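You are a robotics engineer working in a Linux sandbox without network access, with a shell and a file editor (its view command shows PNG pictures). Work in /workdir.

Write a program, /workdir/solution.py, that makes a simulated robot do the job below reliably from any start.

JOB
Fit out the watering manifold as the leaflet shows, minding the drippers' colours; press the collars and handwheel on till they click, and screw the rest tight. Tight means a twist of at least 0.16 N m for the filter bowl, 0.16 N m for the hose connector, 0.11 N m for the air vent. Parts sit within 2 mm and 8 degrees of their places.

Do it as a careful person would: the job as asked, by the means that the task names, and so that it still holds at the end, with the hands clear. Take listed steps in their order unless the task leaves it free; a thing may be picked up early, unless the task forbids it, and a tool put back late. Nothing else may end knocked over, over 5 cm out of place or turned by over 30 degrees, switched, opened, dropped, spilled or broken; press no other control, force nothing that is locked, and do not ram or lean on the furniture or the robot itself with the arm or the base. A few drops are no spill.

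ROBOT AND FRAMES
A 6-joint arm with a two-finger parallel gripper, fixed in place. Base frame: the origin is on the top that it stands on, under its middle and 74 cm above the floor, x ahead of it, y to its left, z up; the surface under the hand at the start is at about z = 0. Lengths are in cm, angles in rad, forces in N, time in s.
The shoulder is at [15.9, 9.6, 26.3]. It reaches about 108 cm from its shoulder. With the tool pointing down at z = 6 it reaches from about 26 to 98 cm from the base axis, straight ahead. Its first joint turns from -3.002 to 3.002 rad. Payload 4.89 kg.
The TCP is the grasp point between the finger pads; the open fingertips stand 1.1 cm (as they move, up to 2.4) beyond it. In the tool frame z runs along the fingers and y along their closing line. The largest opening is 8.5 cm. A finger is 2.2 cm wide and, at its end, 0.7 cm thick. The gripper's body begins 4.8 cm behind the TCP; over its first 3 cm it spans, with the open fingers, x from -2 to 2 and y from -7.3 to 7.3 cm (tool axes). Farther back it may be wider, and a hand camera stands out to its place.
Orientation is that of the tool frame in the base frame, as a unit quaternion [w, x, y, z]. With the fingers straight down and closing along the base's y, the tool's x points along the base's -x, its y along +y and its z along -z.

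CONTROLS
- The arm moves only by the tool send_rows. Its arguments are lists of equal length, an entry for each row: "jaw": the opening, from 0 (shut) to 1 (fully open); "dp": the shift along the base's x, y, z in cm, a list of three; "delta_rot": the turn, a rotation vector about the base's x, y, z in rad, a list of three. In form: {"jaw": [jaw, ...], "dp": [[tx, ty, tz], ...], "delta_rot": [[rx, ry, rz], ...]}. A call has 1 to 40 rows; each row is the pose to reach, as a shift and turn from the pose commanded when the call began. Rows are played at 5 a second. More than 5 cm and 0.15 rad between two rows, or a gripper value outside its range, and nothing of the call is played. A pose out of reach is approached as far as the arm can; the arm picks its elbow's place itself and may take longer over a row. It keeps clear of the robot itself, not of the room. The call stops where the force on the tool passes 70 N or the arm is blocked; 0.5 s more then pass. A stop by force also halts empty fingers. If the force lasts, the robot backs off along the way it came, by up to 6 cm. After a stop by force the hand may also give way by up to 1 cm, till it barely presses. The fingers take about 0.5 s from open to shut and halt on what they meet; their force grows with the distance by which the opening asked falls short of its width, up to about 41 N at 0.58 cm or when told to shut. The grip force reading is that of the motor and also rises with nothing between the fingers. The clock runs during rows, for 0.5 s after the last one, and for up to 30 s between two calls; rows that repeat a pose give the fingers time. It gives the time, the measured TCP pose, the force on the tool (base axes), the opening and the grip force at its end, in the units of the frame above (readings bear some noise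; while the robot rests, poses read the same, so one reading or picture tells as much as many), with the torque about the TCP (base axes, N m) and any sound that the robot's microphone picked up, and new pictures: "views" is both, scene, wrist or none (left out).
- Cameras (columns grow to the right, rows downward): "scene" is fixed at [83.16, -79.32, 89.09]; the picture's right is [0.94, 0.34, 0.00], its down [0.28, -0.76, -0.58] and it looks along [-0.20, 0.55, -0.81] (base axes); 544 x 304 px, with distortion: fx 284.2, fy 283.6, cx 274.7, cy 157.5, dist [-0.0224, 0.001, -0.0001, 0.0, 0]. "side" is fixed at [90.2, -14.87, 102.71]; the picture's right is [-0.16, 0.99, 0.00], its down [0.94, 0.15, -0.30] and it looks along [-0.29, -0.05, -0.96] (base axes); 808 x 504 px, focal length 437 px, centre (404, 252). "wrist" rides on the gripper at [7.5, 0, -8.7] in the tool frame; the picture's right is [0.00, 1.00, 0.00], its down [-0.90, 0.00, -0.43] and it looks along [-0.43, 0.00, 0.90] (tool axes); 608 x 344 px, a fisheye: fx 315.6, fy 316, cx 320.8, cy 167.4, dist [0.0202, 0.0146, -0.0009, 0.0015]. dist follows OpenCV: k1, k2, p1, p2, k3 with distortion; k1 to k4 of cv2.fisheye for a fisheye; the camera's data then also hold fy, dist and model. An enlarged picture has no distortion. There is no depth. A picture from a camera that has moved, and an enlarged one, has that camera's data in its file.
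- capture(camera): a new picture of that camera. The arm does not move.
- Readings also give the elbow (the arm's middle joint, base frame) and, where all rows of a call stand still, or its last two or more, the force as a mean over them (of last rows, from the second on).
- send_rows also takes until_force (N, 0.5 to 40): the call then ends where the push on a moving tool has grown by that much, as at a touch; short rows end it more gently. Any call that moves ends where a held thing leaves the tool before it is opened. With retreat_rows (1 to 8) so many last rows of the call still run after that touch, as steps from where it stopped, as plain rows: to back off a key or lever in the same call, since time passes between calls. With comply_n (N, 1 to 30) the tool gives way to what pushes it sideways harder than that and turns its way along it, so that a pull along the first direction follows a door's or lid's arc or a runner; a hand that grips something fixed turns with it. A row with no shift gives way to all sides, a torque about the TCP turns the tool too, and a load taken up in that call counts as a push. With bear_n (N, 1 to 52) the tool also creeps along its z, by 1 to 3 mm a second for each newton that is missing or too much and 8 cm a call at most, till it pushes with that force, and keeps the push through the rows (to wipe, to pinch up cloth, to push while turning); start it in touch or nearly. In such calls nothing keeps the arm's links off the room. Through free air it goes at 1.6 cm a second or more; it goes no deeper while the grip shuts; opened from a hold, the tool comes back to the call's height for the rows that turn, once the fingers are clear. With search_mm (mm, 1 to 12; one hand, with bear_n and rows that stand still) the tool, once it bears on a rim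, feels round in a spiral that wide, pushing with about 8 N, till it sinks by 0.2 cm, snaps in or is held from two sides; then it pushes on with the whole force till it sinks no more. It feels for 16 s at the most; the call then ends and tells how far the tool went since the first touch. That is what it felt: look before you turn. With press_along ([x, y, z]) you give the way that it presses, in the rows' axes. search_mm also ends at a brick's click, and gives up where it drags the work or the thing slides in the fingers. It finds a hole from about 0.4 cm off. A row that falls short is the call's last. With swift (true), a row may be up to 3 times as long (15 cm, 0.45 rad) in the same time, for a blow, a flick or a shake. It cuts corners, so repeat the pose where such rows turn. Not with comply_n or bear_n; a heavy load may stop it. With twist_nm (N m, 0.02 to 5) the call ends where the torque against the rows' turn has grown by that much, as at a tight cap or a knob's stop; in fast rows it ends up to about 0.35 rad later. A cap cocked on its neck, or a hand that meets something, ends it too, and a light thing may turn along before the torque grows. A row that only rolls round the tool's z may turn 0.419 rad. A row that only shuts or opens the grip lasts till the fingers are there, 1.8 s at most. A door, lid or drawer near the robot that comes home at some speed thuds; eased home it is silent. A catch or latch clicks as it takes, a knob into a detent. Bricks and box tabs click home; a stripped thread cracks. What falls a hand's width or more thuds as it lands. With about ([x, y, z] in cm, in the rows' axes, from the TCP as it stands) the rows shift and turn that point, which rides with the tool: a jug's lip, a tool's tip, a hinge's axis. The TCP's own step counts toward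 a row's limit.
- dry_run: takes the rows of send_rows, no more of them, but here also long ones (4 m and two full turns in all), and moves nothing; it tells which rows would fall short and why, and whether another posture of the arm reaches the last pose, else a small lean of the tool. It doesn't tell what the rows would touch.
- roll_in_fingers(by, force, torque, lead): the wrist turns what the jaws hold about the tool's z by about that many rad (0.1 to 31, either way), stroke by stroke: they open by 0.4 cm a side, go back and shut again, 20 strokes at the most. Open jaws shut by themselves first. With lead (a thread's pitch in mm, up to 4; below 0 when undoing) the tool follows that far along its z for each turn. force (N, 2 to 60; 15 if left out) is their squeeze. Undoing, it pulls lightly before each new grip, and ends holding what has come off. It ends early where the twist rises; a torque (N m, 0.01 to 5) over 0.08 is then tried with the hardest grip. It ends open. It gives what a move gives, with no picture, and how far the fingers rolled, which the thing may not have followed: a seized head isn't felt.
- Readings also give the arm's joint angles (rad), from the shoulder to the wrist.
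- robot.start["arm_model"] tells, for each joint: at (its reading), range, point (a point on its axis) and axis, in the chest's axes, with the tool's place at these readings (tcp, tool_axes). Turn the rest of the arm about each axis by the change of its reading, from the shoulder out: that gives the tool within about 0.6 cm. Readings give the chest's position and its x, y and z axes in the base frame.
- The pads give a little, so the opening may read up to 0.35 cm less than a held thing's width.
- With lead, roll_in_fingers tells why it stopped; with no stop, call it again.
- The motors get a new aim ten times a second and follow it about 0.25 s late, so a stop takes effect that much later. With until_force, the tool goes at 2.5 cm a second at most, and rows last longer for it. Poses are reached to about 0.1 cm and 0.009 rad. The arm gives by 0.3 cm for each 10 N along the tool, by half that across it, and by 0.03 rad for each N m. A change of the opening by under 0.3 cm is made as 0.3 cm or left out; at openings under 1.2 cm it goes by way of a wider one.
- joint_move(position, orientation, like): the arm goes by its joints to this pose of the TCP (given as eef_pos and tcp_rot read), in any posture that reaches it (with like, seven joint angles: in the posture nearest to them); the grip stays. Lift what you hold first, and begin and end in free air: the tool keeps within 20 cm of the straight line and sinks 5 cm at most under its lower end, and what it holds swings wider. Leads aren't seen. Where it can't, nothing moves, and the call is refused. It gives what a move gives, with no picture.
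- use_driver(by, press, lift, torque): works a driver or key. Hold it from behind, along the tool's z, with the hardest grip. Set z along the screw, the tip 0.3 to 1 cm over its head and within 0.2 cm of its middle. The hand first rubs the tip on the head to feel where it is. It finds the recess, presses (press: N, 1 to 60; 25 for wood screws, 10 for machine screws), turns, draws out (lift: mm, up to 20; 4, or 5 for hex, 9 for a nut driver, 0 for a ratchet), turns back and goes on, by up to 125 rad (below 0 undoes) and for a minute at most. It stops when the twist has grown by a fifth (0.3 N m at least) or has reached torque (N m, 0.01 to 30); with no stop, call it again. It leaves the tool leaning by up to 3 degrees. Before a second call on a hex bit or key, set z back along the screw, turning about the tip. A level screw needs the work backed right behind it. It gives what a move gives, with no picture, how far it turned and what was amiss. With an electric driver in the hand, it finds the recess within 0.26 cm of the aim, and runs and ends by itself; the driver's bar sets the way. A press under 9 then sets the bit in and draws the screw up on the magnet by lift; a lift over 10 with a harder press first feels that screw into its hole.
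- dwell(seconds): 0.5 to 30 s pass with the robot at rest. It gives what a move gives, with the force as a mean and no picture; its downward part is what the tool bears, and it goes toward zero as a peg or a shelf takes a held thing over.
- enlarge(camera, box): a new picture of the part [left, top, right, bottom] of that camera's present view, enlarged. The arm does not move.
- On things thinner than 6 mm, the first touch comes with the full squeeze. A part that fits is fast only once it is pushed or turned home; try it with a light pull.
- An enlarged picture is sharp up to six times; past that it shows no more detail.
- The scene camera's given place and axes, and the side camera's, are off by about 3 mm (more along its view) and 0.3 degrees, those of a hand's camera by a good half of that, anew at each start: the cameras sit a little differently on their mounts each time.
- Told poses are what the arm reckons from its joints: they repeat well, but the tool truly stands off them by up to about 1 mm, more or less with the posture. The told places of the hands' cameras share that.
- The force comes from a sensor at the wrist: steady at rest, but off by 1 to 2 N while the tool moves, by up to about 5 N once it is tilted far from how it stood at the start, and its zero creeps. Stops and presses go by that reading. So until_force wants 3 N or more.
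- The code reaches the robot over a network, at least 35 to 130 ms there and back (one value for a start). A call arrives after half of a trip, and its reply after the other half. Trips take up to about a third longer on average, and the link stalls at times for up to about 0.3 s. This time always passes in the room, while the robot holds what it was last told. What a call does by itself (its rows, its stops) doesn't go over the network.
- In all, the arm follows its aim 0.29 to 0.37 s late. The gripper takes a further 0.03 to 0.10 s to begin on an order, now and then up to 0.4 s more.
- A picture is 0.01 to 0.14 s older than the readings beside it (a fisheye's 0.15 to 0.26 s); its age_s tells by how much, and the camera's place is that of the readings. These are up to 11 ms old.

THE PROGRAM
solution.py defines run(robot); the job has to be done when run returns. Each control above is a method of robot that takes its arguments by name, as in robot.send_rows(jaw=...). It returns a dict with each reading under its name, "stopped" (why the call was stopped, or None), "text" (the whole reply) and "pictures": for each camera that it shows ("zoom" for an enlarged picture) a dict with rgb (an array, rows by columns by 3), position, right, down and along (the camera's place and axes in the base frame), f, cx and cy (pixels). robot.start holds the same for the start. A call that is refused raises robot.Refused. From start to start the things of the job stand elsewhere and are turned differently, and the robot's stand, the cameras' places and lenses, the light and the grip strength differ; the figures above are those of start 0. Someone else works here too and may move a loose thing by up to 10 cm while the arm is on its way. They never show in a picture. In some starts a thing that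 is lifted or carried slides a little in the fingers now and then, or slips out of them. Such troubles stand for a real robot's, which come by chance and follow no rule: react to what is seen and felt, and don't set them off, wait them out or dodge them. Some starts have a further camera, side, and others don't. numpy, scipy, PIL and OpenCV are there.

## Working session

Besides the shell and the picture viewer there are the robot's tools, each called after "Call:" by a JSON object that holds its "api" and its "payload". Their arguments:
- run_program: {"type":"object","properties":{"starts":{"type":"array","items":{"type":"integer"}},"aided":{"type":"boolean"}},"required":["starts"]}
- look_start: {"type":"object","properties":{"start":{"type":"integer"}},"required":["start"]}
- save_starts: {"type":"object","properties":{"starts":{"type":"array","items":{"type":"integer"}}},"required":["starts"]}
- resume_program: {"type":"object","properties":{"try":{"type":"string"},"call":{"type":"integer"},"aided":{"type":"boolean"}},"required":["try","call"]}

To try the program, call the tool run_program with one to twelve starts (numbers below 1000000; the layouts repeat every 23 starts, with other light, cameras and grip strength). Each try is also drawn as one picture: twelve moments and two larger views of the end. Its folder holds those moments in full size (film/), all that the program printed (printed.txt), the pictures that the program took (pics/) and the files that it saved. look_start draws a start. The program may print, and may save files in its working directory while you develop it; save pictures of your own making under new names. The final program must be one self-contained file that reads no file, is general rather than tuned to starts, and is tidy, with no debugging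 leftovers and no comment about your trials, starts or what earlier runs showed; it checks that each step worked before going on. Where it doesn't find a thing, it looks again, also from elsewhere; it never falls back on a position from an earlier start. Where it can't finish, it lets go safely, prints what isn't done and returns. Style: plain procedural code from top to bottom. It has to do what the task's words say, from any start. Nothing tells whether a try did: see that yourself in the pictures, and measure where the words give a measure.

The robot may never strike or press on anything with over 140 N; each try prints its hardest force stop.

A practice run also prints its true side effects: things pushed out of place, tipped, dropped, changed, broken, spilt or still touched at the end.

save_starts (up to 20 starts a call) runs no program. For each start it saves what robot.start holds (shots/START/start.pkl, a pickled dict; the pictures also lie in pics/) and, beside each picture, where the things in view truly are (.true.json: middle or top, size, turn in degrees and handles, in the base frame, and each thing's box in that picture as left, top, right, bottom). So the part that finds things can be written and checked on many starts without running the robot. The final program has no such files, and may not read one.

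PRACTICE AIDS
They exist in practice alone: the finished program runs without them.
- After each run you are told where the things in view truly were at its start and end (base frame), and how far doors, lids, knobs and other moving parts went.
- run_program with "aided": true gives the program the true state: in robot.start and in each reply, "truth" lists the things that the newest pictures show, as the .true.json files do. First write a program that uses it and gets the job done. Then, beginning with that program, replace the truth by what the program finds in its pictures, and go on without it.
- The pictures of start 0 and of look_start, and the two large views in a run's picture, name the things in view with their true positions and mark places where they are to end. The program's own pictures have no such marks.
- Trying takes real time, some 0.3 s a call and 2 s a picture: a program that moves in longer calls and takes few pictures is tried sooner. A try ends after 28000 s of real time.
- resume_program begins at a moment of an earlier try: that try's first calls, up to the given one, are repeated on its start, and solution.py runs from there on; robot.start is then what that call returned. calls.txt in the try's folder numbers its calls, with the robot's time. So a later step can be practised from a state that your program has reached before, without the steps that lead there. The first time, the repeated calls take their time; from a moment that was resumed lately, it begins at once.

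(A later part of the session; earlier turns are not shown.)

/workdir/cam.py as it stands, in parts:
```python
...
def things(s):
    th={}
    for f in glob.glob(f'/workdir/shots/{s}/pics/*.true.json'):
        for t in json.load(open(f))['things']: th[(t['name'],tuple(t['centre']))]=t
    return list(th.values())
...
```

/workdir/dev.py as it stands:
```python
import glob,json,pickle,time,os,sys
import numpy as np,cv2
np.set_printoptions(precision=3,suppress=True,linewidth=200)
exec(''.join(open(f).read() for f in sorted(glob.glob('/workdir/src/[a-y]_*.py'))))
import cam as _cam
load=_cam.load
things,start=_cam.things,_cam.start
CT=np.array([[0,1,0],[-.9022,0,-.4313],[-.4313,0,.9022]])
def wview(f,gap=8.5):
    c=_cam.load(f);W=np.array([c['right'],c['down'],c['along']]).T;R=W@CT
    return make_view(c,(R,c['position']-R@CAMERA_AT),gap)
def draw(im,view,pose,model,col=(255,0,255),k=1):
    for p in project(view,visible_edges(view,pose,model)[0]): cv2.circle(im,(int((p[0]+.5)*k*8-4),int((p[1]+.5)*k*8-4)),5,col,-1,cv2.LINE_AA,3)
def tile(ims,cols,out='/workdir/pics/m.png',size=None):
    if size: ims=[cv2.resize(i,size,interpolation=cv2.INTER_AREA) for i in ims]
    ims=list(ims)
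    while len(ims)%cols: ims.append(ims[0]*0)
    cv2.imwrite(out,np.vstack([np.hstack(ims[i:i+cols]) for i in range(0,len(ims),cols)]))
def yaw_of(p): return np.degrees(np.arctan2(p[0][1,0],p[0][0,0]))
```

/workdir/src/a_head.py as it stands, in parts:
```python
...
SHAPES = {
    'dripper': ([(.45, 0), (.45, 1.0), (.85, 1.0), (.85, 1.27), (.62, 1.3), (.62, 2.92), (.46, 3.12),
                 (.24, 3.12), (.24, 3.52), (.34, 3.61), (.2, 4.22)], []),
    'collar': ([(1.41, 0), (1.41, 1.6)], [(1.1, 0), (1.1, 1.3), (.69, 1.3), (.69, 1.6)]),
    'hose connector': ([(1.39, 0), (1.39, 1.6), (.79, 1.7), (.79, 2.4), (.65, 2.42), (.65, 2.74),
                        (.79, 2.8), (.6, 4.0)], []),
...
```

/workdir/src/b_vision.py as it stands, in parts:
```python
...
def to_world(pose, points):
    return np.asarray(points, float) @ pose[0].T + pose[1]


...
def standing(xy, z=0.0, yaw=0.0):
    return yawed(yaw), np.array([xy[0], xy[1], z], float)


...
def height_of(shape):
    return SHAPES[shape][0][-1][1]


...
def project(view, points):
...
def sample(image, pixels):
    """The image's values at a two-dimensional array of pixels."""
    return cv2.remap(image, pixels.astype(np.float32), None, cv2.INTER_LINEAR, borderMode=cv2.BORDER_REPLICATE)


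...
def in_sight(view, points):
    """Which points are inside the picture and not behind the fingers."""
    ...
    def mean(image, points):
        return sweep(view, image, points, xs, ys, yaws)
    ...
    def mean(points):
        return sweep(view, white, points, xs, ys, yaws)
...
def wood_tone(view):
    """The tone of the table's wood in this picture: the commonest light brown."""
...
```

View /workdir/pics/m.png

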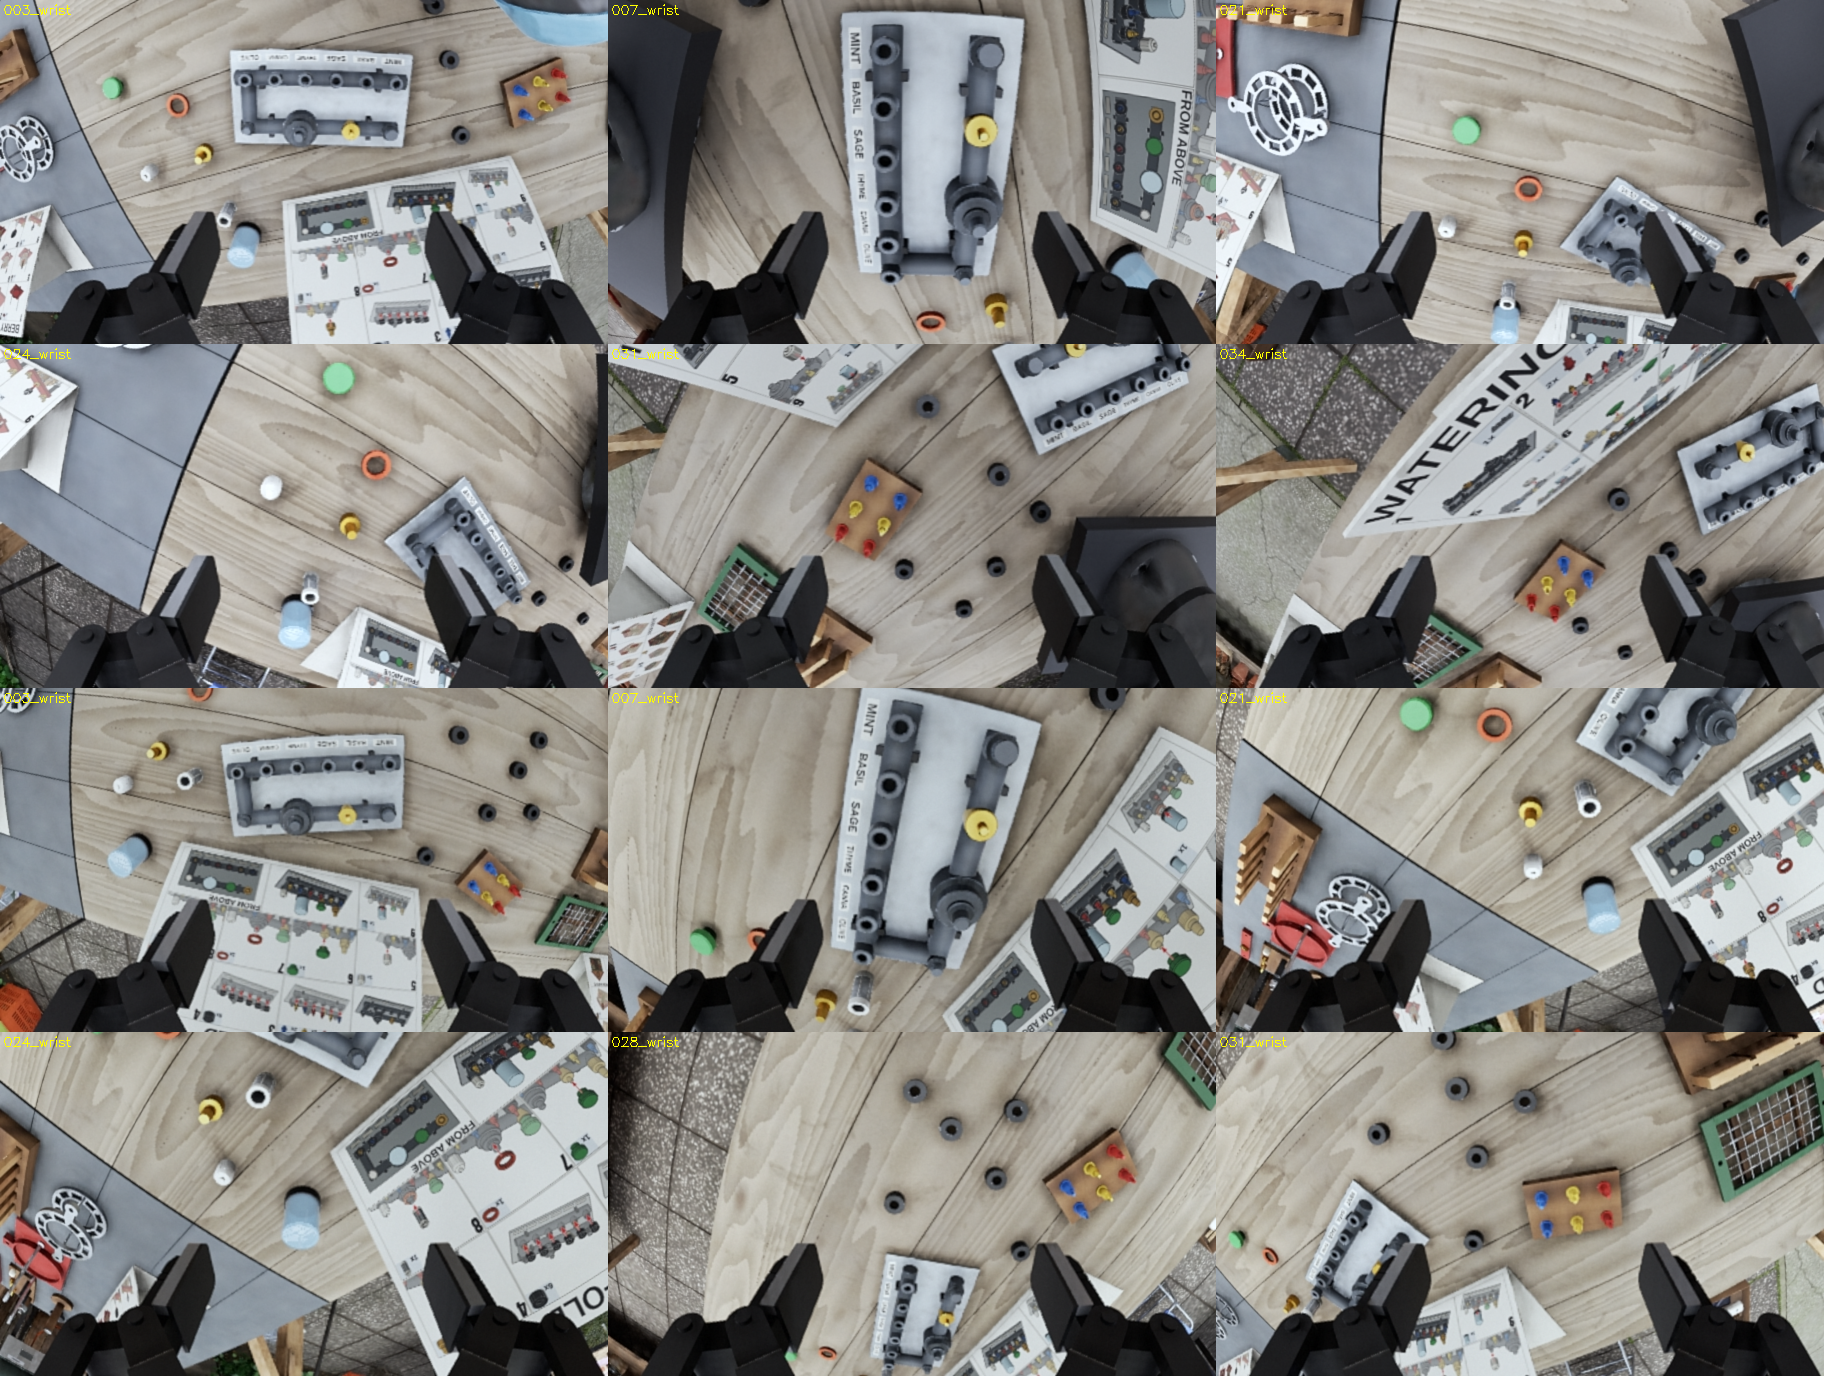

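Call:
{"api": "run_program", "payload": {"starts": [104,105,107,109,111,113,116,120]}}

```text
start 104: the program crashed; ended at 24 s after 31 calls; force stops 0; side effects: none; picture: runs/014_start104/film.png
truly, at the start (base frame, cm): watering manifold middle [35.4, 9.2, 3.4], turned -46.0 degrees; blue dripper middle [22.2, 27.3, 2.7], turned -41.0 degrees; yellow dripper middle [19.0, 30.1, 2.7], turned -41.0 degrees; red dripper middle [15.8, 32.9, 2.7], turned -41.0 degrees; red dripper middle [18.7, 36.2, 2.7], turned -41.0 degrees; blue dripper middle [25.0, 30.6, 2.7], turned -41.0 degrees; yellow dripper middle [21.9, 33.4, 2.7], turned -41.0 degrees; filter seal middle [36.8, -11.5, 0.4], turned -69.0 degrees; filter screen middle [59.3, -3.8, 2.5], turned -73.0 degrees; locking collar middle [-1.2, 33.5, 0.8], turned -34.0 degrees; locking collar middle [2.0, 26.2, 0.8], turned -80.0 degrees; locking collar middle [8.3, 19.6, 0.8], turned -20.0 degrees; locking collar middle [5.5, 36.2, 0.8], turned -24.0 degrees; locking collar middle [16.8, 23.0, 0.8], turned -48.0 degrees; locking collar middle [10.9, 15.4, 0.8], turned -48.0 degrees; filter bowl middle [63.0, 3.9, 3.9], turned -60.0 degrees
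truly, at the end (base frame, cm): watering manifold middle [35.4, 9.2, 3.4], turned -46.0 degrees; blue dripper middle [22.2, 27.3, 2.7], turned -41.0 degrees; yellow dripper middle [19.0, 30.1, 2.7], turned -41.0 degrees; red dripper middle [15.8, 32.9, 2.7], turned -41.0 degrees; red dripper middle [18.7, 36.2, 2.7], turned -41.0 degrees; blue dripper middle [25.0, 30.6, 2.7], turned -41.0 degrees; yellow dripper middle [21.9, 33.4, 2.7], turned -41.0 degrees; filter seal middle [36.8, -11.5, 0.4], turned -69.0 degrees; filter screen middle [59.3, -3.8, 2.5], turned -73.0 degrees; locking collar middle [-1.2, 33.5, 0.8], turned -34.0 degrees; locking collar middle [2.0, 26.2, 0.8], turned -80.0 degrees; locking collar middle [8.3, 19.6, 0.8], turned -20.0 degrees; locking collar middle [5.5, 36.2, 0.8], turned -24.0 degrees; locking collar middle [16.8, 23.0, 0.8], turned -48.0 degrees; locking collar middle [10.9, 15.4, 0.8], turned -48.0 degrees; filter bowl middle [63.0, 3.9, 3.9], turned -60.0 degrees
found [35.53392401  9.39024727 -0.08876872] -0.8002716294141495 [4.14206297e+01 2.31013075e+01 1.10601981e-02] 0.7771440038067466
calibrated [35.40297717  9.21600674 -0.27759262] -0.801639451716239 [ 3.01878402e-01 -4.11311167e-02 -1.39373092e-01 -2.32707112e-04
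  5.19595561e-04  9.22764378e-04]
Traceback (most recent call last):
  File "solution.py", line 940, in run
    survey(job)
    ~~~~~~^^^^^
  File "solution.py", line 931, in survey
    look_at(job, to_world(job.manifold, (x, y, 0)), 42)
    ~~~~~~~^^^^^^^^^^^^^^^^^^^^^^^^^^^^^^^^^^^^^^^^^^^^
  File "solution.py", line 885, in look_at
    go_best(job, rotations, (eyes - rotations @ CAMERA_AT)[:, None], costs, carried_balls(job), obstacles(job), 2, wrists)
    ~~~~~~~^^^^^^^^^^^^^^^^^^^^^^^^^^^^^^^^^^^^^^^^^^^^^^^^^^^^^^^^^^^^^^^^^^^^^^^^^^^^^^^^^^^^^^^^^^^^^^^^^^^^^^^^^^^^^^^
  File "solution.py", line 853, in go_best
    raise Setback('there is no free way for the hand')
<run_path>.Setback: there is no free way for the hand

start 105: the program ran to its end; ended at 31 s after 27 calls; force stops 0; side effects: none; picture: runs/014_start105/film.png
truly, at the start (base frame, cm): watering manifold middle [66.5, -30.4, 3.4], turned -32.0 degrees; blue dripper middle [56.7, 1.6, 2.7], turned -18.0 degrees; yellow dripper middle [52.7, 2.9, 2.7], turned -18.0 degrees; red dripper middle [48.7, 4.2, 2.7], turned -18.0 degrees; red dripper middle [50.1, 8.4, 2.7], turned -18.0 degrees; blue dripper middle [58.0, 5.8, 2.7], turned -18.0 degrees; yellow dripper middle [54.0, 7.1, 2.7], turned -18.0 degrees; filter seal middle [85.5, -47.5, 0.4], turned -66.0 degrees; filter screen middle [96.4, -31.1, 2.5], turned -39.0 degrees; locking collar middle [35.6, -2.6, 0.8], turned -52.0 degrees; locking collar middle [50.8, -16.5, 0.8], turned -73.0 degrees; locking collar middle [43.7, -30.6, 0.8], turned -26.0 degrees; locking collar middle [37.9, 2.4, 0.8], turned -57.0 degrees; locking collar middle [42.8, -11.9, 0.8], turned -12.0 degrees; locking collar middle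 [48.0, -6.2, 0.8], turned -27.0 degrees; filter bowl middle [95.8, -42.4, 3.9], turned -41.0 degrees
truly, at the end (base frame, cm): watering manifold middle [66.5, -30.4, 3.4], turned -32.0 degrees; blue dripper middle [56.7, 1.6, 2.7], turned -18.0 degrees; yellow dripper middle [52.7, 2.9, 2.7], turned -18.0 degrees; red dripper middle [48.7, 4.2, 2.7], turned -18.0 degrees; red dripper middle [50.1, 8.4, 2.7], turned -18.0 degrees; blue dripper middle [58.0, 5.8, 2.7], turned -18.0 degrees; yellow dripper middle [54.0, 7.1, 2.7], turned -18.0 degrees; filter seal middle [85.5, -47.5, 0.4], turned -66.0 degrees; filter screen middle [96.4, -31.1, 2.5], turned -39.0 degrees; locking collar middle [35.6, -2.6, 0.8], turned -52.0 degrees; locking collar middle [50.8, -16.5, 0.8], turned -73.0 degrees; locking collar middle [43.7, -30.6, 0.8], turned -26.0 degrees; locking collar middle [37.9, 2.4, 0.8], turned -57.0 degrees; locking collar middle [42.8, -11.9, 0.8], turned -12.0 degrees; locking collar middle [48.0, -6.2, 0.8], turned -27.0 degrees; filter bowl middle [95.8, -42.4, 3.9], turned -41.0 degrees
found [ 6.62885016e+01 -3.07948835e+01 -1.92317167e-02] -0.5308497036737334 [ 75.93419204 -15.89592031  -0.21702608] 0.7798184623104648
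calibrated [ 66.45944008 -30.56535696  -0.1021483 ] -0.5549772509863345 [ 0.1405234  -0.07068494 -0.05616601  0.00051832 -0.00185181 -0.00061648]

start 107: the program ran to its end; ended at 29 s after 27 calls; force stops 0; side effects: none; picture: runs/014_start107/film.png
truly, at the start (base frame, cm): watering manifold middle [32.2, -2.1, 3.4], turned -90.0 degrees; blue dripper middle [37.8, 31.8, 2.7], turned -102.0 degrees; yellow dripper middle [38.6, 35.9, 2.7], turned -102.0 degrees; red dripper middle [39.5, 40.0, 2.7], turned -102.0 degrees; red dripper middle [43.8, 39.1, 2.7], turned -102.0 degrees; blue dripper middle [42.1, 30.9, 2.7], turned -102.0 degrees; yellow dripper middle [42.9, 35.0, 2.7], turned -102.0 degrees; filter seal middle [18.1, -11.5, 0.4], turned -61.0 degrees; filter screen middle [40.7, -20.4, 2.5], turned -92.0 degrees; locking collar middle [19.4, 43.3, 0.8], turned -70.0 degrees; locking collar middle [11.9, 26.7, 0.8], turned -86.0 degrees; locking collar middle [22.0, 19.9, 0.8], turned -75.0 degrees; locking collar middle [26.2, 44.1, 0.8], turned -81.0 degrees; locking collar middle [17.0, 23.6, 0.8], turned -86.0 degrees; locking collar middle [28.7, 21.1, 0.8], turned -68.0 degrees; filter bowl middle [37.8, -32.1, 3.9], turned -118.0 degrees
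truly, at the end (base frame, cm): watering manifold middle [32.2, -2.1, 3.4], turned -90.0 degrees; blue dripper middle [37.8, 31.8, 2.7], turned -102.0 degrees; yellow dripper middle [38.6, 35.9, 2.7], turned -102.0 degrees; red dripper middle [39.5, 40.0, 2.7], turned -102.0 degrees; red dripper middle [43.8, 39.1, 2.7], turned -102.0 degrees; blue dripper middle [42.1, 30.9, 2.7], turned -102.0 degrees; yellow dripper middle [42.9, 35.0, 2.7], turned -102.0 degrees; filter seal middle [18.1, -11.5, 0.4], turned -61.0 degrees; filter screen middle [40.7, -20.4, 2.5], turned -92.0 degrees; locking collar middle [19.4, 43.3, 0.8], turned -70.0 degrees; locking collar middle [11.9, 26.7, 0.8], turned -86.0 degrees; locking collar middle [22.0, 19.9, 0.8], turned -75.0 degrees; locking collar middle [26.2, 44.1, 0.8], turned -81.0 degrees; locking collar middle [17.0, 23.6, 0.8], turned -86.0 degrees; locking collar middle [28.7, 21.1, 0.8], turned -68.0 degrees; filter bowl middle [37.8, -32.1, 3.9], turned -118.0 degrees
found [ 3.19659560e+01 -2.12712315e+00  8.28647093e-03] -1.5614242613624691 [46.29062973  0.8091077  -0.08134249] 0.9303650713328916
calibrated [ 3.22537287e+01 -2.10252204e+00  9.44366739e-03] -1.5609593567967293 [-1.47803472e-01 -2.80689315e-02  1.77975058e-02  1.08516672e-04
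 -1.91052084e-03 -8.84573021e-06]

start 109: the program ran to its end; ended at 31 s after 27 calls; force stops 0; side effects: none; picture: runs/014_start109/film.png
truly, at the start (base frame, cm): watering manifold middle [69.0, -27.8, 3.4], turned -69.0 degrees; blue dripper middle [53.1, 5.1, 2.7], turned -72.0 degrees; yellow dripper middle [51.8, 9.1, 2.7], turned -72.0 degrees; red dripper middle [50.5, 13.1, 2.7], turned -72.0 degrees; red dripper middle [54.7, 14.4, 2.7], turned -72.0 degrees; blue dripper middle [57.3, 6.5, 2.7], turned -72.0 degrees; yellow dripper middle [56.0, 10.4, 2.7], turned -72.0 degrees; filter seal middle [78.1, -49.1, 0.4], turned -59.0 degrees; filter screen middle [91.8, -46.8, 2.5], turned -79.0 degrees; locking collar middle [35.9, -15.8, 0.8], turned -66.0 degrees; locking collar middle [50.0, -16.0, 0.8], turned -51.0 degrees; locking collar middle [55.3, -6.3, 0.8], turned -73.0 degrees; locking collar middle [37.4, -6.2, 0.8], turned -23.0 degrees; locking collar middle [33.9, -9.9, 0.8], turned -53.0 degrees; locking collar middle [43.4, -19.4, 0.8], turned -47.0 degrees; filter bowl middle [97.6, -41.1, 3.9], turned -37.0 degrees
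truly, at the end (base frame, cm): watering manifold middle [69.0, -27.8, 3.4], turned -69.0 degrees; blue dripper middle [53.1, 5.1, 2.7], turned -72.0 degrees; yellow dripper middle [51.8, 9.1, 2.7], turned -72.0 degrees; red dripper middle [50.5, 13.1, 2.7], turned -72.0 degrees; red dripper middle [54.7, 14.4, 2.7], turned -72.0 degrees; blue dripper middle [57.3, 6.5, 2.7], turned -72.0 degrees; yellow dripper middle [56.0, 10.4, 2.7], turned -72.0 degrees; filter seal middle [78.1, -49.1, 0.4], turned -59.0 degrees; filter screen middle [91.8, -46.8, 2.5], turned -79.0 degrees; locking collar middle [35.9, -15.8, 0.8], turned -66.0 degrees; locking collar middle [50.0, -16.0, 0.8], turned -51.0 degrees; locking collar middle [55.3, -6.3, 0.8], turned -73.0 degrees; locking collar middle [37.4, -6.2, 0.8], turned -23.0 degrees; locking collar middle [33.9, -9.9, 0.8], turned -53.0 degrees; locking collar middle [43.4, -19.4, 0.8], turned -47.0 degrees; filter bowl middle [97.6, -41.1, 3.9], turned -37.0 degrees
found [ 69.27916613 -27.79436373  -0.06950925] -1.2068729966518599 [78.25668984 -9.71074501 -0.24895832] 0.9012497748173717
calibrated [ 69.07937994 -27.79483607  -0.20788457] -1.2099088572682208 [ 0.13678421 -0.08226849 -0.09782102 -0.00064088  0.00080545  0.00145766]

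start 111: the program ran to its end; ended at 32 s after 30 calls; force stops 0; side effects: none; picture: runs/014_start111/film.png
truly, at the start (base frame, cm): watering manifold middle [32.7, 11.0, 3.4], turned -61.0 degrees; blue dripper middle [20.6, 30.7, 2.7], turned -48.0 degrees; yellow dripper middle [17.8, 33.8, 2.7], turned -48.0 degrees; red dripper middle [15.0, 36.9, 2.7], turned -48.0 degrees; red dripper middle [18.3, 39.9, 2.7], turned -48.0 degrees; blue dripper middle [23.9, 33.6, 2.7], turned -48.0 degrees; yellow dripper middle [21.1, 36.8, 2.7], turned -48.0 degrees; filter seal middle [41.5, -11.2, 0.4], turned -59.0 degrees; filter screen middle [53.1, 2.2, 2.5], turned -71.0 degrees; locking collar middle [6.3, 41.7, 0.8], turned -57.0 degrees; locking collar middle [13.8, 25.1, 0.8], turned -40.0 degrees; locking collar middle [-3.0, 16.9, 0.8], turned -33.0 degrees; locking collar middle [14.3, 45.4, 0.8], turned -56.0 degrees; locking collar middle [3.9, 23.7, 0.8], turned -26.0 degrees; locking collar middle [8.4, 28.7, 0.8], turned -6.0 degrees; filter bowl middle [60.5, -7.6, 3.9], turned -14.0 degrees
truly, at the end (base frame, cm): watering manifold middle [32.7, 11.0, 3.4], turned -61.0 degrees; blue dripper middle [20.6, 30.7, 2.7], turned -48.0 degrees; yellow dripper middle [17.8, 33.8, 2.7], turned -48.0 degrees; red dripper middle [15.0, 36.9, 2.7], turned -48.0 degrees; red dripper middle [18.3, 39.9, 2.7], turned -48.0 degrees; blue dripper middle [23.9, 33.6, 2.7], turned -48.0 degrees; yellow dripper middle [21.1, 36.8, 2.7], turned -48.0 degrees; filter seal middle [41.5, -11.2, 0.4], turned -59.0 degrees; filter screen middle [53.1, 2.2, 2.5], turned -71.0 degrees; locking collar middle [6.3, 41.7, 0.8], turned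 -57.0 degrees; locking collar middle [13.8, 25.1, 0.8], turned -40.0 degrees; locking collar middle [-3.0, 16.9, 0.8], turned -33.0 degrees; locking collar middle [14.3, 45.4, 0.8], turned -56.0 degrees; locking collar middle [3.9, 23.7, 0.8], turned -26.0 degrees; locking collar middle [8.4, 28.7, 0.8], turned -6.0 degrees; filter bowl middle [60.5, -7.6, 3.9], turned -14.0 degrees
found [3.27023172e+01 1.09388347e+01 5.87009612e-03] -1.0702065779873293 [43.41880927 23.54573048 -0.11602092] 0.9698947872179798
calibrated [32.72937251 10.97598724  0.05472895] -1.074413815942441 [ 0.05476787 -0.02672129  0.02159171 -0.00120426 -0.00082488  0.00127668]

start 113: the program ran to its end; ended at 28 s after 35 calls; force stops 0; side effects: none; picture: runs/014_start113/film.png
truly, at the start (base frame, cm): watering manifold middle [32.7, 12.4, 3.4], turned -31.0 degrees; blue dripper middle [19.4, 44.6, 2.7], turned -62.0 degrees; yellow dripper middle [17.4, 48.2, 2.7], turned -62.0 degrees; red dripper middle [15.4, 51.9, 2.7], turned -62.0 degrees; red dripper middle [19.3, 54.0, 2.7], turned -62.0 degrees; blue dripper middle [23.3, 46.6, 2.7], turned -62.0 degrees; yellow dripper middle [21.3, 50.3, 2.7], turned -62.0 degrees; filter seal middle [29.7, -9.8, 0.4], turned -50.0 degrees; filter screen middle [52.4, -5.3, 2.5], turned -42.0 degrees; locking collar middle [-6.5, 37.8, 0.8], turned -82.0 degrees; locking collar middle [-2.6, 17.3, 0.8], turned -37.0 degrees; locking collar middle [1.6, 22.3, 0.8], turned -77.0 degrees; locking collar middle [6.5, 41.4, 0.8], turned -58.0 degrees; locking collar middle [5.5, 33.5, 0.8], turned -51.0 degrees; locking collar middle [19.4, 35.0, 0.8], turned -14.0 degrees; filter bowl middle [62.8, -1.2,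 3.9], turned -44.0 degrees
truly, at the end (base frame, cm): watering manifold middle [32.7, 12.4, 3.4], turned -31.0 degrees; blue dripper middle [19.4, 44.6, 2.7], turned -62.0 degrees; yellow dripper middle [17.4, 48.2, 2.7], turned -62.0 degrees; red dripper middle [15.4, 51.9, 2.7], turned -62.0 degrees; red dripper middle [19.3, 54.0, 2.7], turned -62.0 degrees; blue dripper middle [23.3, 46.6, 2.7], turned -62.0 degrees; yellow dripper middle [21.3, 50.3, 2.7], turned -62.0 degrees; filter seal middle [29.7, -9.8, 0.4], turned -50.0 degrees; filter screen middle [52.4, -5.3, 2.5], turned -42.0 degrees; locking collar middle [-6.5, 37.8, 0.8], turned -82.0 degrees; locking collar middle [-2.6, 17.3, 0.8], turned -37.0 degrees; locking collar middle [1.6, 22.3, 0.8], turned -77.0 degrees; locking collar middle [6.5, 41.4, 0.8], turned -58.0 degrees; locking collar middle [5.5, 33.5, 0.8], turned -51.0 degrees; locking collar middle [19.4, 35.0, 0.8], turned -14.0 degrees; filter bowl middle [62.8, -1.2, 3.9], turned -44.0 degrees
found [32.29094226 12.40009118 -0.10840814] -0.5432899533047258 [ 4.15508232e+01  2.03920220e+01 -8.88572419e-03] 0.7305020612381237
calibrated [32.63247045 12.33269104 -0.34757566] -0.5402855254056151 [ 9.59737593e-02 -1.96891818e-01 -1.53158599e-01  2.49607808e-03
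 -9.24286885e-04  4.30048917e-05]

start 116: the program ran to its end; ended at 28 s after 27 calls; force stops 0; side effects: none; picture: runs/014_start116/film.png
truly, at the start (base frame, cm): watering manifold middle [31.9, 1.1, 3.4], turned -63.0 degrees; blue dripper middle [17.1, 36.4, 2.7], turned -54.0 degrees; yellow dripper middle [14.6, 39.8, 2.7], turned -54.0 degrees; red dripper middle [12.1, 43.2, 2.7], turned -54.0 degrees; red dripper middle [15.7, 45.8, 2.7], turned -54.0 degrees; blue dripper middle [20.6, 39.1, 2.7], turned -54.0 degrees; yellow dripper middle [18.1, 42.4, 2.7], turned -54.0 degrees; filter seal middle [46.6, -12.8, 0.4], turned -30.0 degrees; filter screen middle [55.0, -11.9, 2.5], turned -19.0 degrees; locking collar middle [-0.6, 21.5, 0.8], turned -63.0 degrees; locking collar middle [4.5, 28.4, 0.8], turned -56.0 degrees; locking collar middle [22.6, 22.2, 0.8], turned -22.0 degrees; locking collar middle [4.4, 38.4, 0.8], turned -63.0 degrees; locking collar middle [13.3, 20.1, 0.8], turned -17.0 degrees; locking collar middle [11.7, 32.3, 0.8], turned -58.0 degrees; filter bowl middle [65.4, 3.3, 3.9], turned -35.0 degrees
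truly, at the end (base frame, cm): watering manifold middle [31.9, 1.1, 3.4], turned -63.0 degrees; blue dripper middle [17.1, 36.4, 2.7], turned -54.0 degrees; yellow dripper middle [14.6, 39.8, 2.7], turned -54.0 degrees; red dripper middle [12.1, 43.2, 2.7], turned -54.0 degrees; red dripper middle [15.7, 45.8, 2.7], turned -54.0 degrees; blue dripper middle [20.6, 39.1, 2.7], turned -54.0 degrees; yellow dripper middle [18.1, 42.4, 2.7], turned -54.0 degrees; filter seal middle [46.6, -12.8, 0.4], turned -30.0 degrees; filter screen middle [55.0, -11.9, 2.5], turned -19.0 degrees; locking collar middle [-0.6, 21.5, 0.8], turned -63.0 degrees; locking collar middle [4.5, 28.4, 0.8], turned -56.0 degrees; locking collar middle [22.6, 22.2, 0.8], turned -22.0 degrees; locking collar middle [4.4, 38.4, 0.8], turned -63.0 degrees; locking collar middle [13.3, 20.1, 0.8], turned -17.0 degrees; locking collar middle [11.7, 32.3, 0.8], turned -58.0 degrees; filter bowl middle [65.4, 3.3, 3.9], turned -35.0 degrees
found [31.61831118  1.10049187 -0.05244834] -1.104851305109253 [40.38338389 22.18934239 -0.14260207] 0.9385372488681525
calibrated [31.90762495  1.12099915 -0.08381189] -1.1061084052024337 [ 0.0037118   0.09204811 -0.00561759 -0.00118487  0.00113298  0.00050982]

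start 120: the program ran to its end; ended at 30 s after 27 calls; force stops 0; side effects: none; picture: runs/014_start120/film.png
truly, at the start (base frame, cm): watering manifold middle [70.0, 25.3, 3.4], turned 9.0 degrees; blue dripper middle [38.2, 39.0, 2.7], turned -8.0 degrees; yellow dripper middle [34.1, 39.6, 2.7], turned -8.0 degrees; red dripper middle [29.9, 40.2, 2.7], turned -8.0 degrees; red dripper middle [30.5, 44.6, 2.7], turned -8.0 degrees; blue dripper middle [38.8, 43.4, 2.7], turned -8.0 degrees; yellow dripper middle [34.7, 44.0, 2.7], turned -8.0 degrees; filter seal middle [94.2, 28.6, 0.4], turned 4.0 degrees; filter screen middle [92.8, 40.1, 2.5], turned 12.0 degrees; locking collar middle [39.4, 10.6, 0.8], turned 36.0 degrees; locking collar middle [33.1, 13.7, 0.8], turned 5.0 degrees; locking collar middle [41.6, 22.0, 0.8], turned -15.0 degrees; locking collar middle [24.8, 21.0, 0.8], turned 23.0 degrees; locking collar middle [30.6, 31.9, 0.8], turned 0.0 degrees; locking collar middle [41.0, 32.3, 0.8], turned 7.0 degrees; filter bowl middle [98.9, 46.0, 3.9], turned 5.0 degrees
truly, at the end (base frame, cm): watering manifold middle [70.0, 25.3, 3.4], turned 9.0 degrees; blue dripper middle [38.2, 39.0, 2.7], turned -8.0 degrees; yellow dripper middle [34.1, 39.6, 2.7], turned -8.0 degrees; red dripper middle [29.9, 40.2, 2.7], turned -8.0 degrees; red dripper middle [30.5, 44.6, 2.7], turned -8.0 degrees; blue dripper middle [38.8, 43.4, 2.7], turned -8.0 degrees; yellow dripper middle [34.7, 44.0, 2.7], turned -8.0 degrees; filter seal middle [94.2, 28.6, 0.4], turned 4.0 degrees; filter screen middle [92.8, 40.1, 2.5], turned 12.0 degrees; locking collar middle [39.4, 10.6, 0.8], turned 36.0 degrees; locking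 collar middle [33.1, 13.7, 0.8], turned 5.0 degrees; locking collar middle [41.6, 22.0, 0.8], turned -15.0 degrees; locking collar middle [24.8, 21.0, 0.8], turned 23.0 degrees; locking collar middle [30.6, 31.9, 0.8], turned 0.0 degrees; locking collar middle [41.0, 32.3, 0.8], turned 7.0 degrees; filter bowl middle [98.9, 46.0, 3.9], turned 5.0 degrees
found [ 6.99637662e+01  2.53342639e+01 -5.44511401e-02] 0.16934593695263755 [ 6.59088704e+01  3.75997293e+01 -3.12410727e-03] 0.9423831538885606
calibrated [69.92507744 25.42542264 -0.18842175] 0.156960388416331 [ 0.05160726 -0.0316108  -0.02957974  0.00026061 -0.00107934 -0.00045727]
```

```bash
cd /workdir && cat > t6.py <<'E'
from dev import *
import re
def runviews(d):
    return [wview(f) for f in sorted(glob.glob(d+'/pics/*wrist.png'))]
def balanced(view):
    tone=view.tone-wood_tone(view)+100*np.log(np.array([175,160,138])+25)
    return cv2.cvtColor((np.clip(np.exp(tone/100)-25,1,400)).astype(np.float32),cv2.COLOR_RGB2HSV)
if __name__=='__main__':
  ims=[]
  for d in sorted(glob.glob('runs/01[34]_*')):
    s=int(d.split('start')[1])%23
    V=runviews(d)
    print(d,[wood_tone(v).round().astype(int).tolist() for v in V[1::2]])
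    for v in (V[6],V[-1]):
        tone=v.tone-wood_tone(v)+100*np.log(np.array([175,160,138])+25)
        ims.append(np.clip(np.exp(tone/100)-25,0,255).astype(np.uint8)[:,:,::-1])
  tile(ims[4:],4,size=(456,258))
E
python3 t6.py
```

```text
runs/013_start100 [[521, 517, 511], [523, 519, 514], [515, 511, 505], [530, 526, 520], [516, 510, 503]]
runs/013_start101 [[523, 519, 512], [533, 529, 522], [521, 518, 511], [526, 523, 515], [528, 525, 518]]
runs/014_start104 [[542, 536, 525], [543, 537, 526], [544, 537, 525], [543, 537, 526]]
runs/014_start105 [[550, 547, 538], [543, 540, 531], [553, 550, 541], [544, 542, 533], [545, 542, 534]]
runs/014_start107 [[534, 529, 522], [528, 523, 517], [521, 515, 509], [530, 525, 519], [520, 514, 508]]
runs/014_start109 [[543, 535, 526], [544, 536, 527], [544, 536, 527], [537, 529, 520], [541, 534, 524]]
runs/014_start111 [[541, 536, 527], [541, 535, 525], [540, 534, 524], [545, 539, 530], [543, 538, 528]]
runs/014_start113 [[557, 547, 540], [554, 544, 536], [554, 543, 535], [550, 540, 532], [547, 537, 530]]
runs/014_start116 [[550, 546, 537], [540, 535, 526], [546, 541, 531], [543, 538, 529], [531, 526, 516]]
runs/014_start120 [[543, 533, 523], [544, 534, 524], [538, 528, 518], [539, 529, 519], [535, 526, 516]]
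```

View /workdir/pics/m.png

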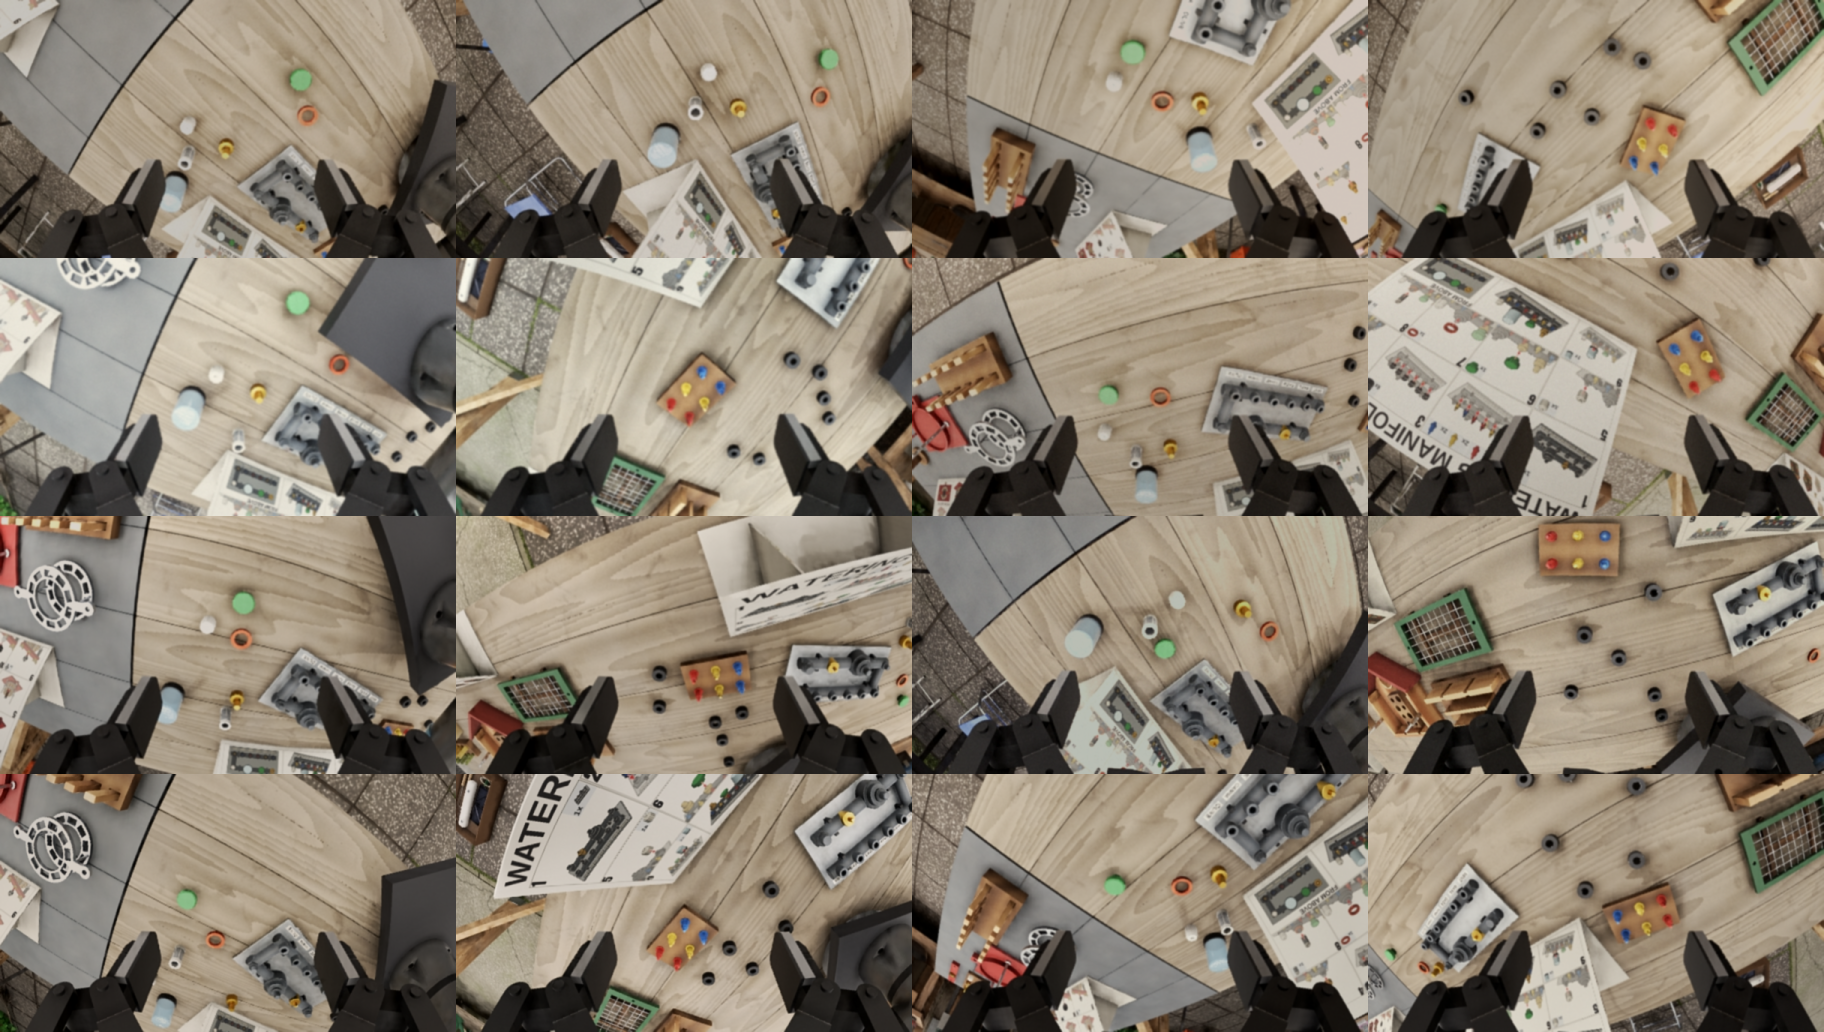

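```bash
cd /workdir && cat > t7.py <<'E'
from t6 import *
from collections import defaultdict
def surf(shape):
    prof=np.array(SHAPES[shape][0]);z=np.linspace(0.1,.95,8)*height_of(shape)
    if shape=='dripper': z=np.linspace(1.3,3,8)
    r=np.interp(z,prof[:,1]+1e-6*np.arange(len(prof)),prof[:,0])*.85
    a=np.arange(12)*np.pi/6
    return np.stack([np.outer(r,np.cos(a)),np.outer(r,np.sin(a)),np.outer(z,a*0+1)],-1).reshape(-1,3)
NAME={'locking collar':'collar'}
out=defaultdict(list)
for d in sorted(glob.glob('runs/01[34]_*')):
    s=int(d.split('start')[1])%23
    V=runviews(d)[1:];T=things(s)
    if s==12: T+=[dict(name='handwheel',centre=[39.14,-18.67]),dict(name='hose connector',centre=[51.87,-5.21]),dict(name='air vent',centre=[58.72,-9.95])]
    acc=defaultdict(list)
    for v in V:
        w=wood_tone(v)
        for t in T:
            n=NAME.get(t['name'],t['name']);sh='dripper' if 'dripper' in n else n
            if sh not in SHAPES: continue
            P=to_world(standing(t['centre'],.6*(sh=='dripper')),surf(sh))
            if not in_sight(v,P).all() or np.linalg.norm(P[0]-v.pose[1])>55: continue
            c=sample(v.tone,project(v,P)[None])[0]-w
            acc[n].append(np.c_[c.mean(1),c[:,0]-c[:,1],c[:,1]-c[:,2]])
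    for n,x in acc.items():
        x=np.vstack(x);out[n].append(np.percentile(x,[20,50,80],axis=0).T.ravel().round().astype(int).tolist())
for n in out:
    print(n)
    for r in out[n]: print('   ',r)
E
python3 t7.py
```

```text
filter seal
    [-31, -7, 3, 27, 35, 42, 11, 14, 16]
    [-40, -14, -9, 35, 38, 47, 16, 17, 18]
    [-26, -14, -10, 21, 26, 33, 12, 15, 18]
    [-43, -19, -9, 19, 24, 32, 9, 12, 15]
    [-39, -26, -12, 34, 43, 50, 12, 15, 17]
    [-53, -27, -11, 24, 31, 40, 12, 16, 19]
    [-77, -20, -11, 29, 34, 45, 14, 16, 18]
    [-53, -22, -8, 16, 29, 44, 12, 16, 20]
    [-41, -16, -4, 25, 32, 44, 13, 16, 19]
    [-30, -16, -9, 28, 34, 40, 14, 16, 17]
collar
    [-134, -86, -56, -8, -6, -2, -13, -11, -6]
    [-114, -66, -45, -6, -5, -2, -11, -10, -7]
    [-123, -85, -59, -3, -2, 2, -8, -6, 0]
    [-85, -48, -34, -2, -1, 0, -6, -4, -2]
    [-84, -44, -30, -9, -7, -5, -14, -12, -8]
    [-83, -56, -40, -3, -1, 2, -8, -6, -1]
    [-135, -80, -63, -5, -3, 0, -10, -8, -4]
    [-118, -69, -46, -6, -4, 0, -12, -10, -4]
    [-143, -81, -62, -5, -3, 1, -10, -7, -2]
    [-97, -57, -48, -5, -3, 0, -10, -9, -5]
filter screen
    [-20, 1, 26, -7, -7, -5, -11, -9, -7]
    [-45, -16, 20, -6, -5, -4, -10, -9, -7]
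    [-23, -3, 15, -5, -4, -2, -9, -7, -5]
    [-37, -13, 6, -5, -3, -1, -9, -7, -3]
    [-16, 11, 27, -7, -6, -5, -10, -8, -7]
    [-31, -15, 3, -5, -3, -2, -7, -6, -4]
    [-43, -18, 15, -6, -5, -3, -10, -9, -6]
    [-37, -3, 13, -9, -6, -3, -8, -6, -5]
    [-25, -7, 16, -5, -4, -3, -8, -8, -6]
    [-32, -8, 13, -6, -5, -3, -9, -8, -7]
filter bowl
    [2, 9, 27, -21, -17, -14, -18, -16, -13]
    [-3, 3, 21, -20, -17, -14, -18, -16, -14]
    [-2, 5, 19, -14, -12, -9, -15, -13, -11]
    [-1, 6, 18, -14, -12, -9, -13, -12, -9]
    [16, 29, 32, -13, -11, -10, -12, -11, -10]
    [-6, -2, 10, -15, -13, -11, -13, -13, -11]
    [-1, 18, 23, -14, -13, -10, -14, -12, -10]
    [-2, 14, 19, -12, -10, -9, -11, -9, -8]
    [-4, 2, 17, -19, -16, -12, -16, -15, -12]
blue dripper
    [-47, -36, -27, -53, -44, -29, -62, -57, -48]
    [-60, -44, -30, -48, -40, -27, -61, -55, -45]
    [-56, -45, -34, -47, -37, -7, -54, -47, -24]
    [-39, -25, -14, -40, -28, -12, -47, -38, -25]
    [-39, -28, -17, -50, -38, -20, -56, -47, -34]
    [-49, -36, -26, -46, -36, -19, -53, -43, -30]
    [-72, -50, -35, -47, -37, -24, -59, -51, -40]
    [-53, -39, -29, -46, -33, -9, -51, -42, -26]
    [-58, -44, -36, -51, -46, -26, -60, -56, -42]
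    [-74, -57, -42, -47, -37, -21, -61, -54, -40]
yellow dripper
    [-20, -11, -3, 4, 6, 8, 51, 63, 72]
    [-27, -15, -8, 5, 7, 10, 48, 59, 68]
    [-36, -23, -14, 4, 7, 14, 39, 53, 66]
    [-17, -8, -1, -1, 4, 8, 34, 48, 61]
    [-17, -9, 1, 2, 5, 7, 42, 53, 64]
    [-24, -16, -8, 3, 5, 8, 40, 51, 61]
    [-36, -23, -9, 4, 7, 11, 48, 58, 68]
    [-33, -20, -9, 0, 6, 15, 27, 44, 59]
    [-29, -17, -9, 5, 7, 10, 51, 61, 70]
    [-29, -20, -12, 5, 8, 10, 44, 56, 66]
red dripper
    [-79, -59, -45, 67, 83, 95, 1, 4, 8]
    [-77, -64, -51, 66, 83, 91, 0, 2, 6]
    [-53, -42, -31, 48, 66, 80, 5, 8, 12]
    [-57, -44, -30, 53, 69, 83, -1, 2, 5]
    [-73, -54, -40, 54, 71, 85, 4, 8, 11]
    [-81, -64, -51, 65, 81, 93, 2, 5, 7]
    [-60, -46, -26, 27, 55, 80, 1, 3, 10]
    [-71, -59, -43, 63, 82, 94, 1, 4, 7]
    [-86, -62, -51, 64, 80, 93, 1, 4, 8]
hose connector
    [-51, -19, 2, 1, 9, 23, 19, 40, 63]
handwheel
    [-20, -8, -3, -39, -35, -31, 14, 18, 24]
air vent
    [8, 18, 24, -6, -5, -3, -11, -9, -6]
```

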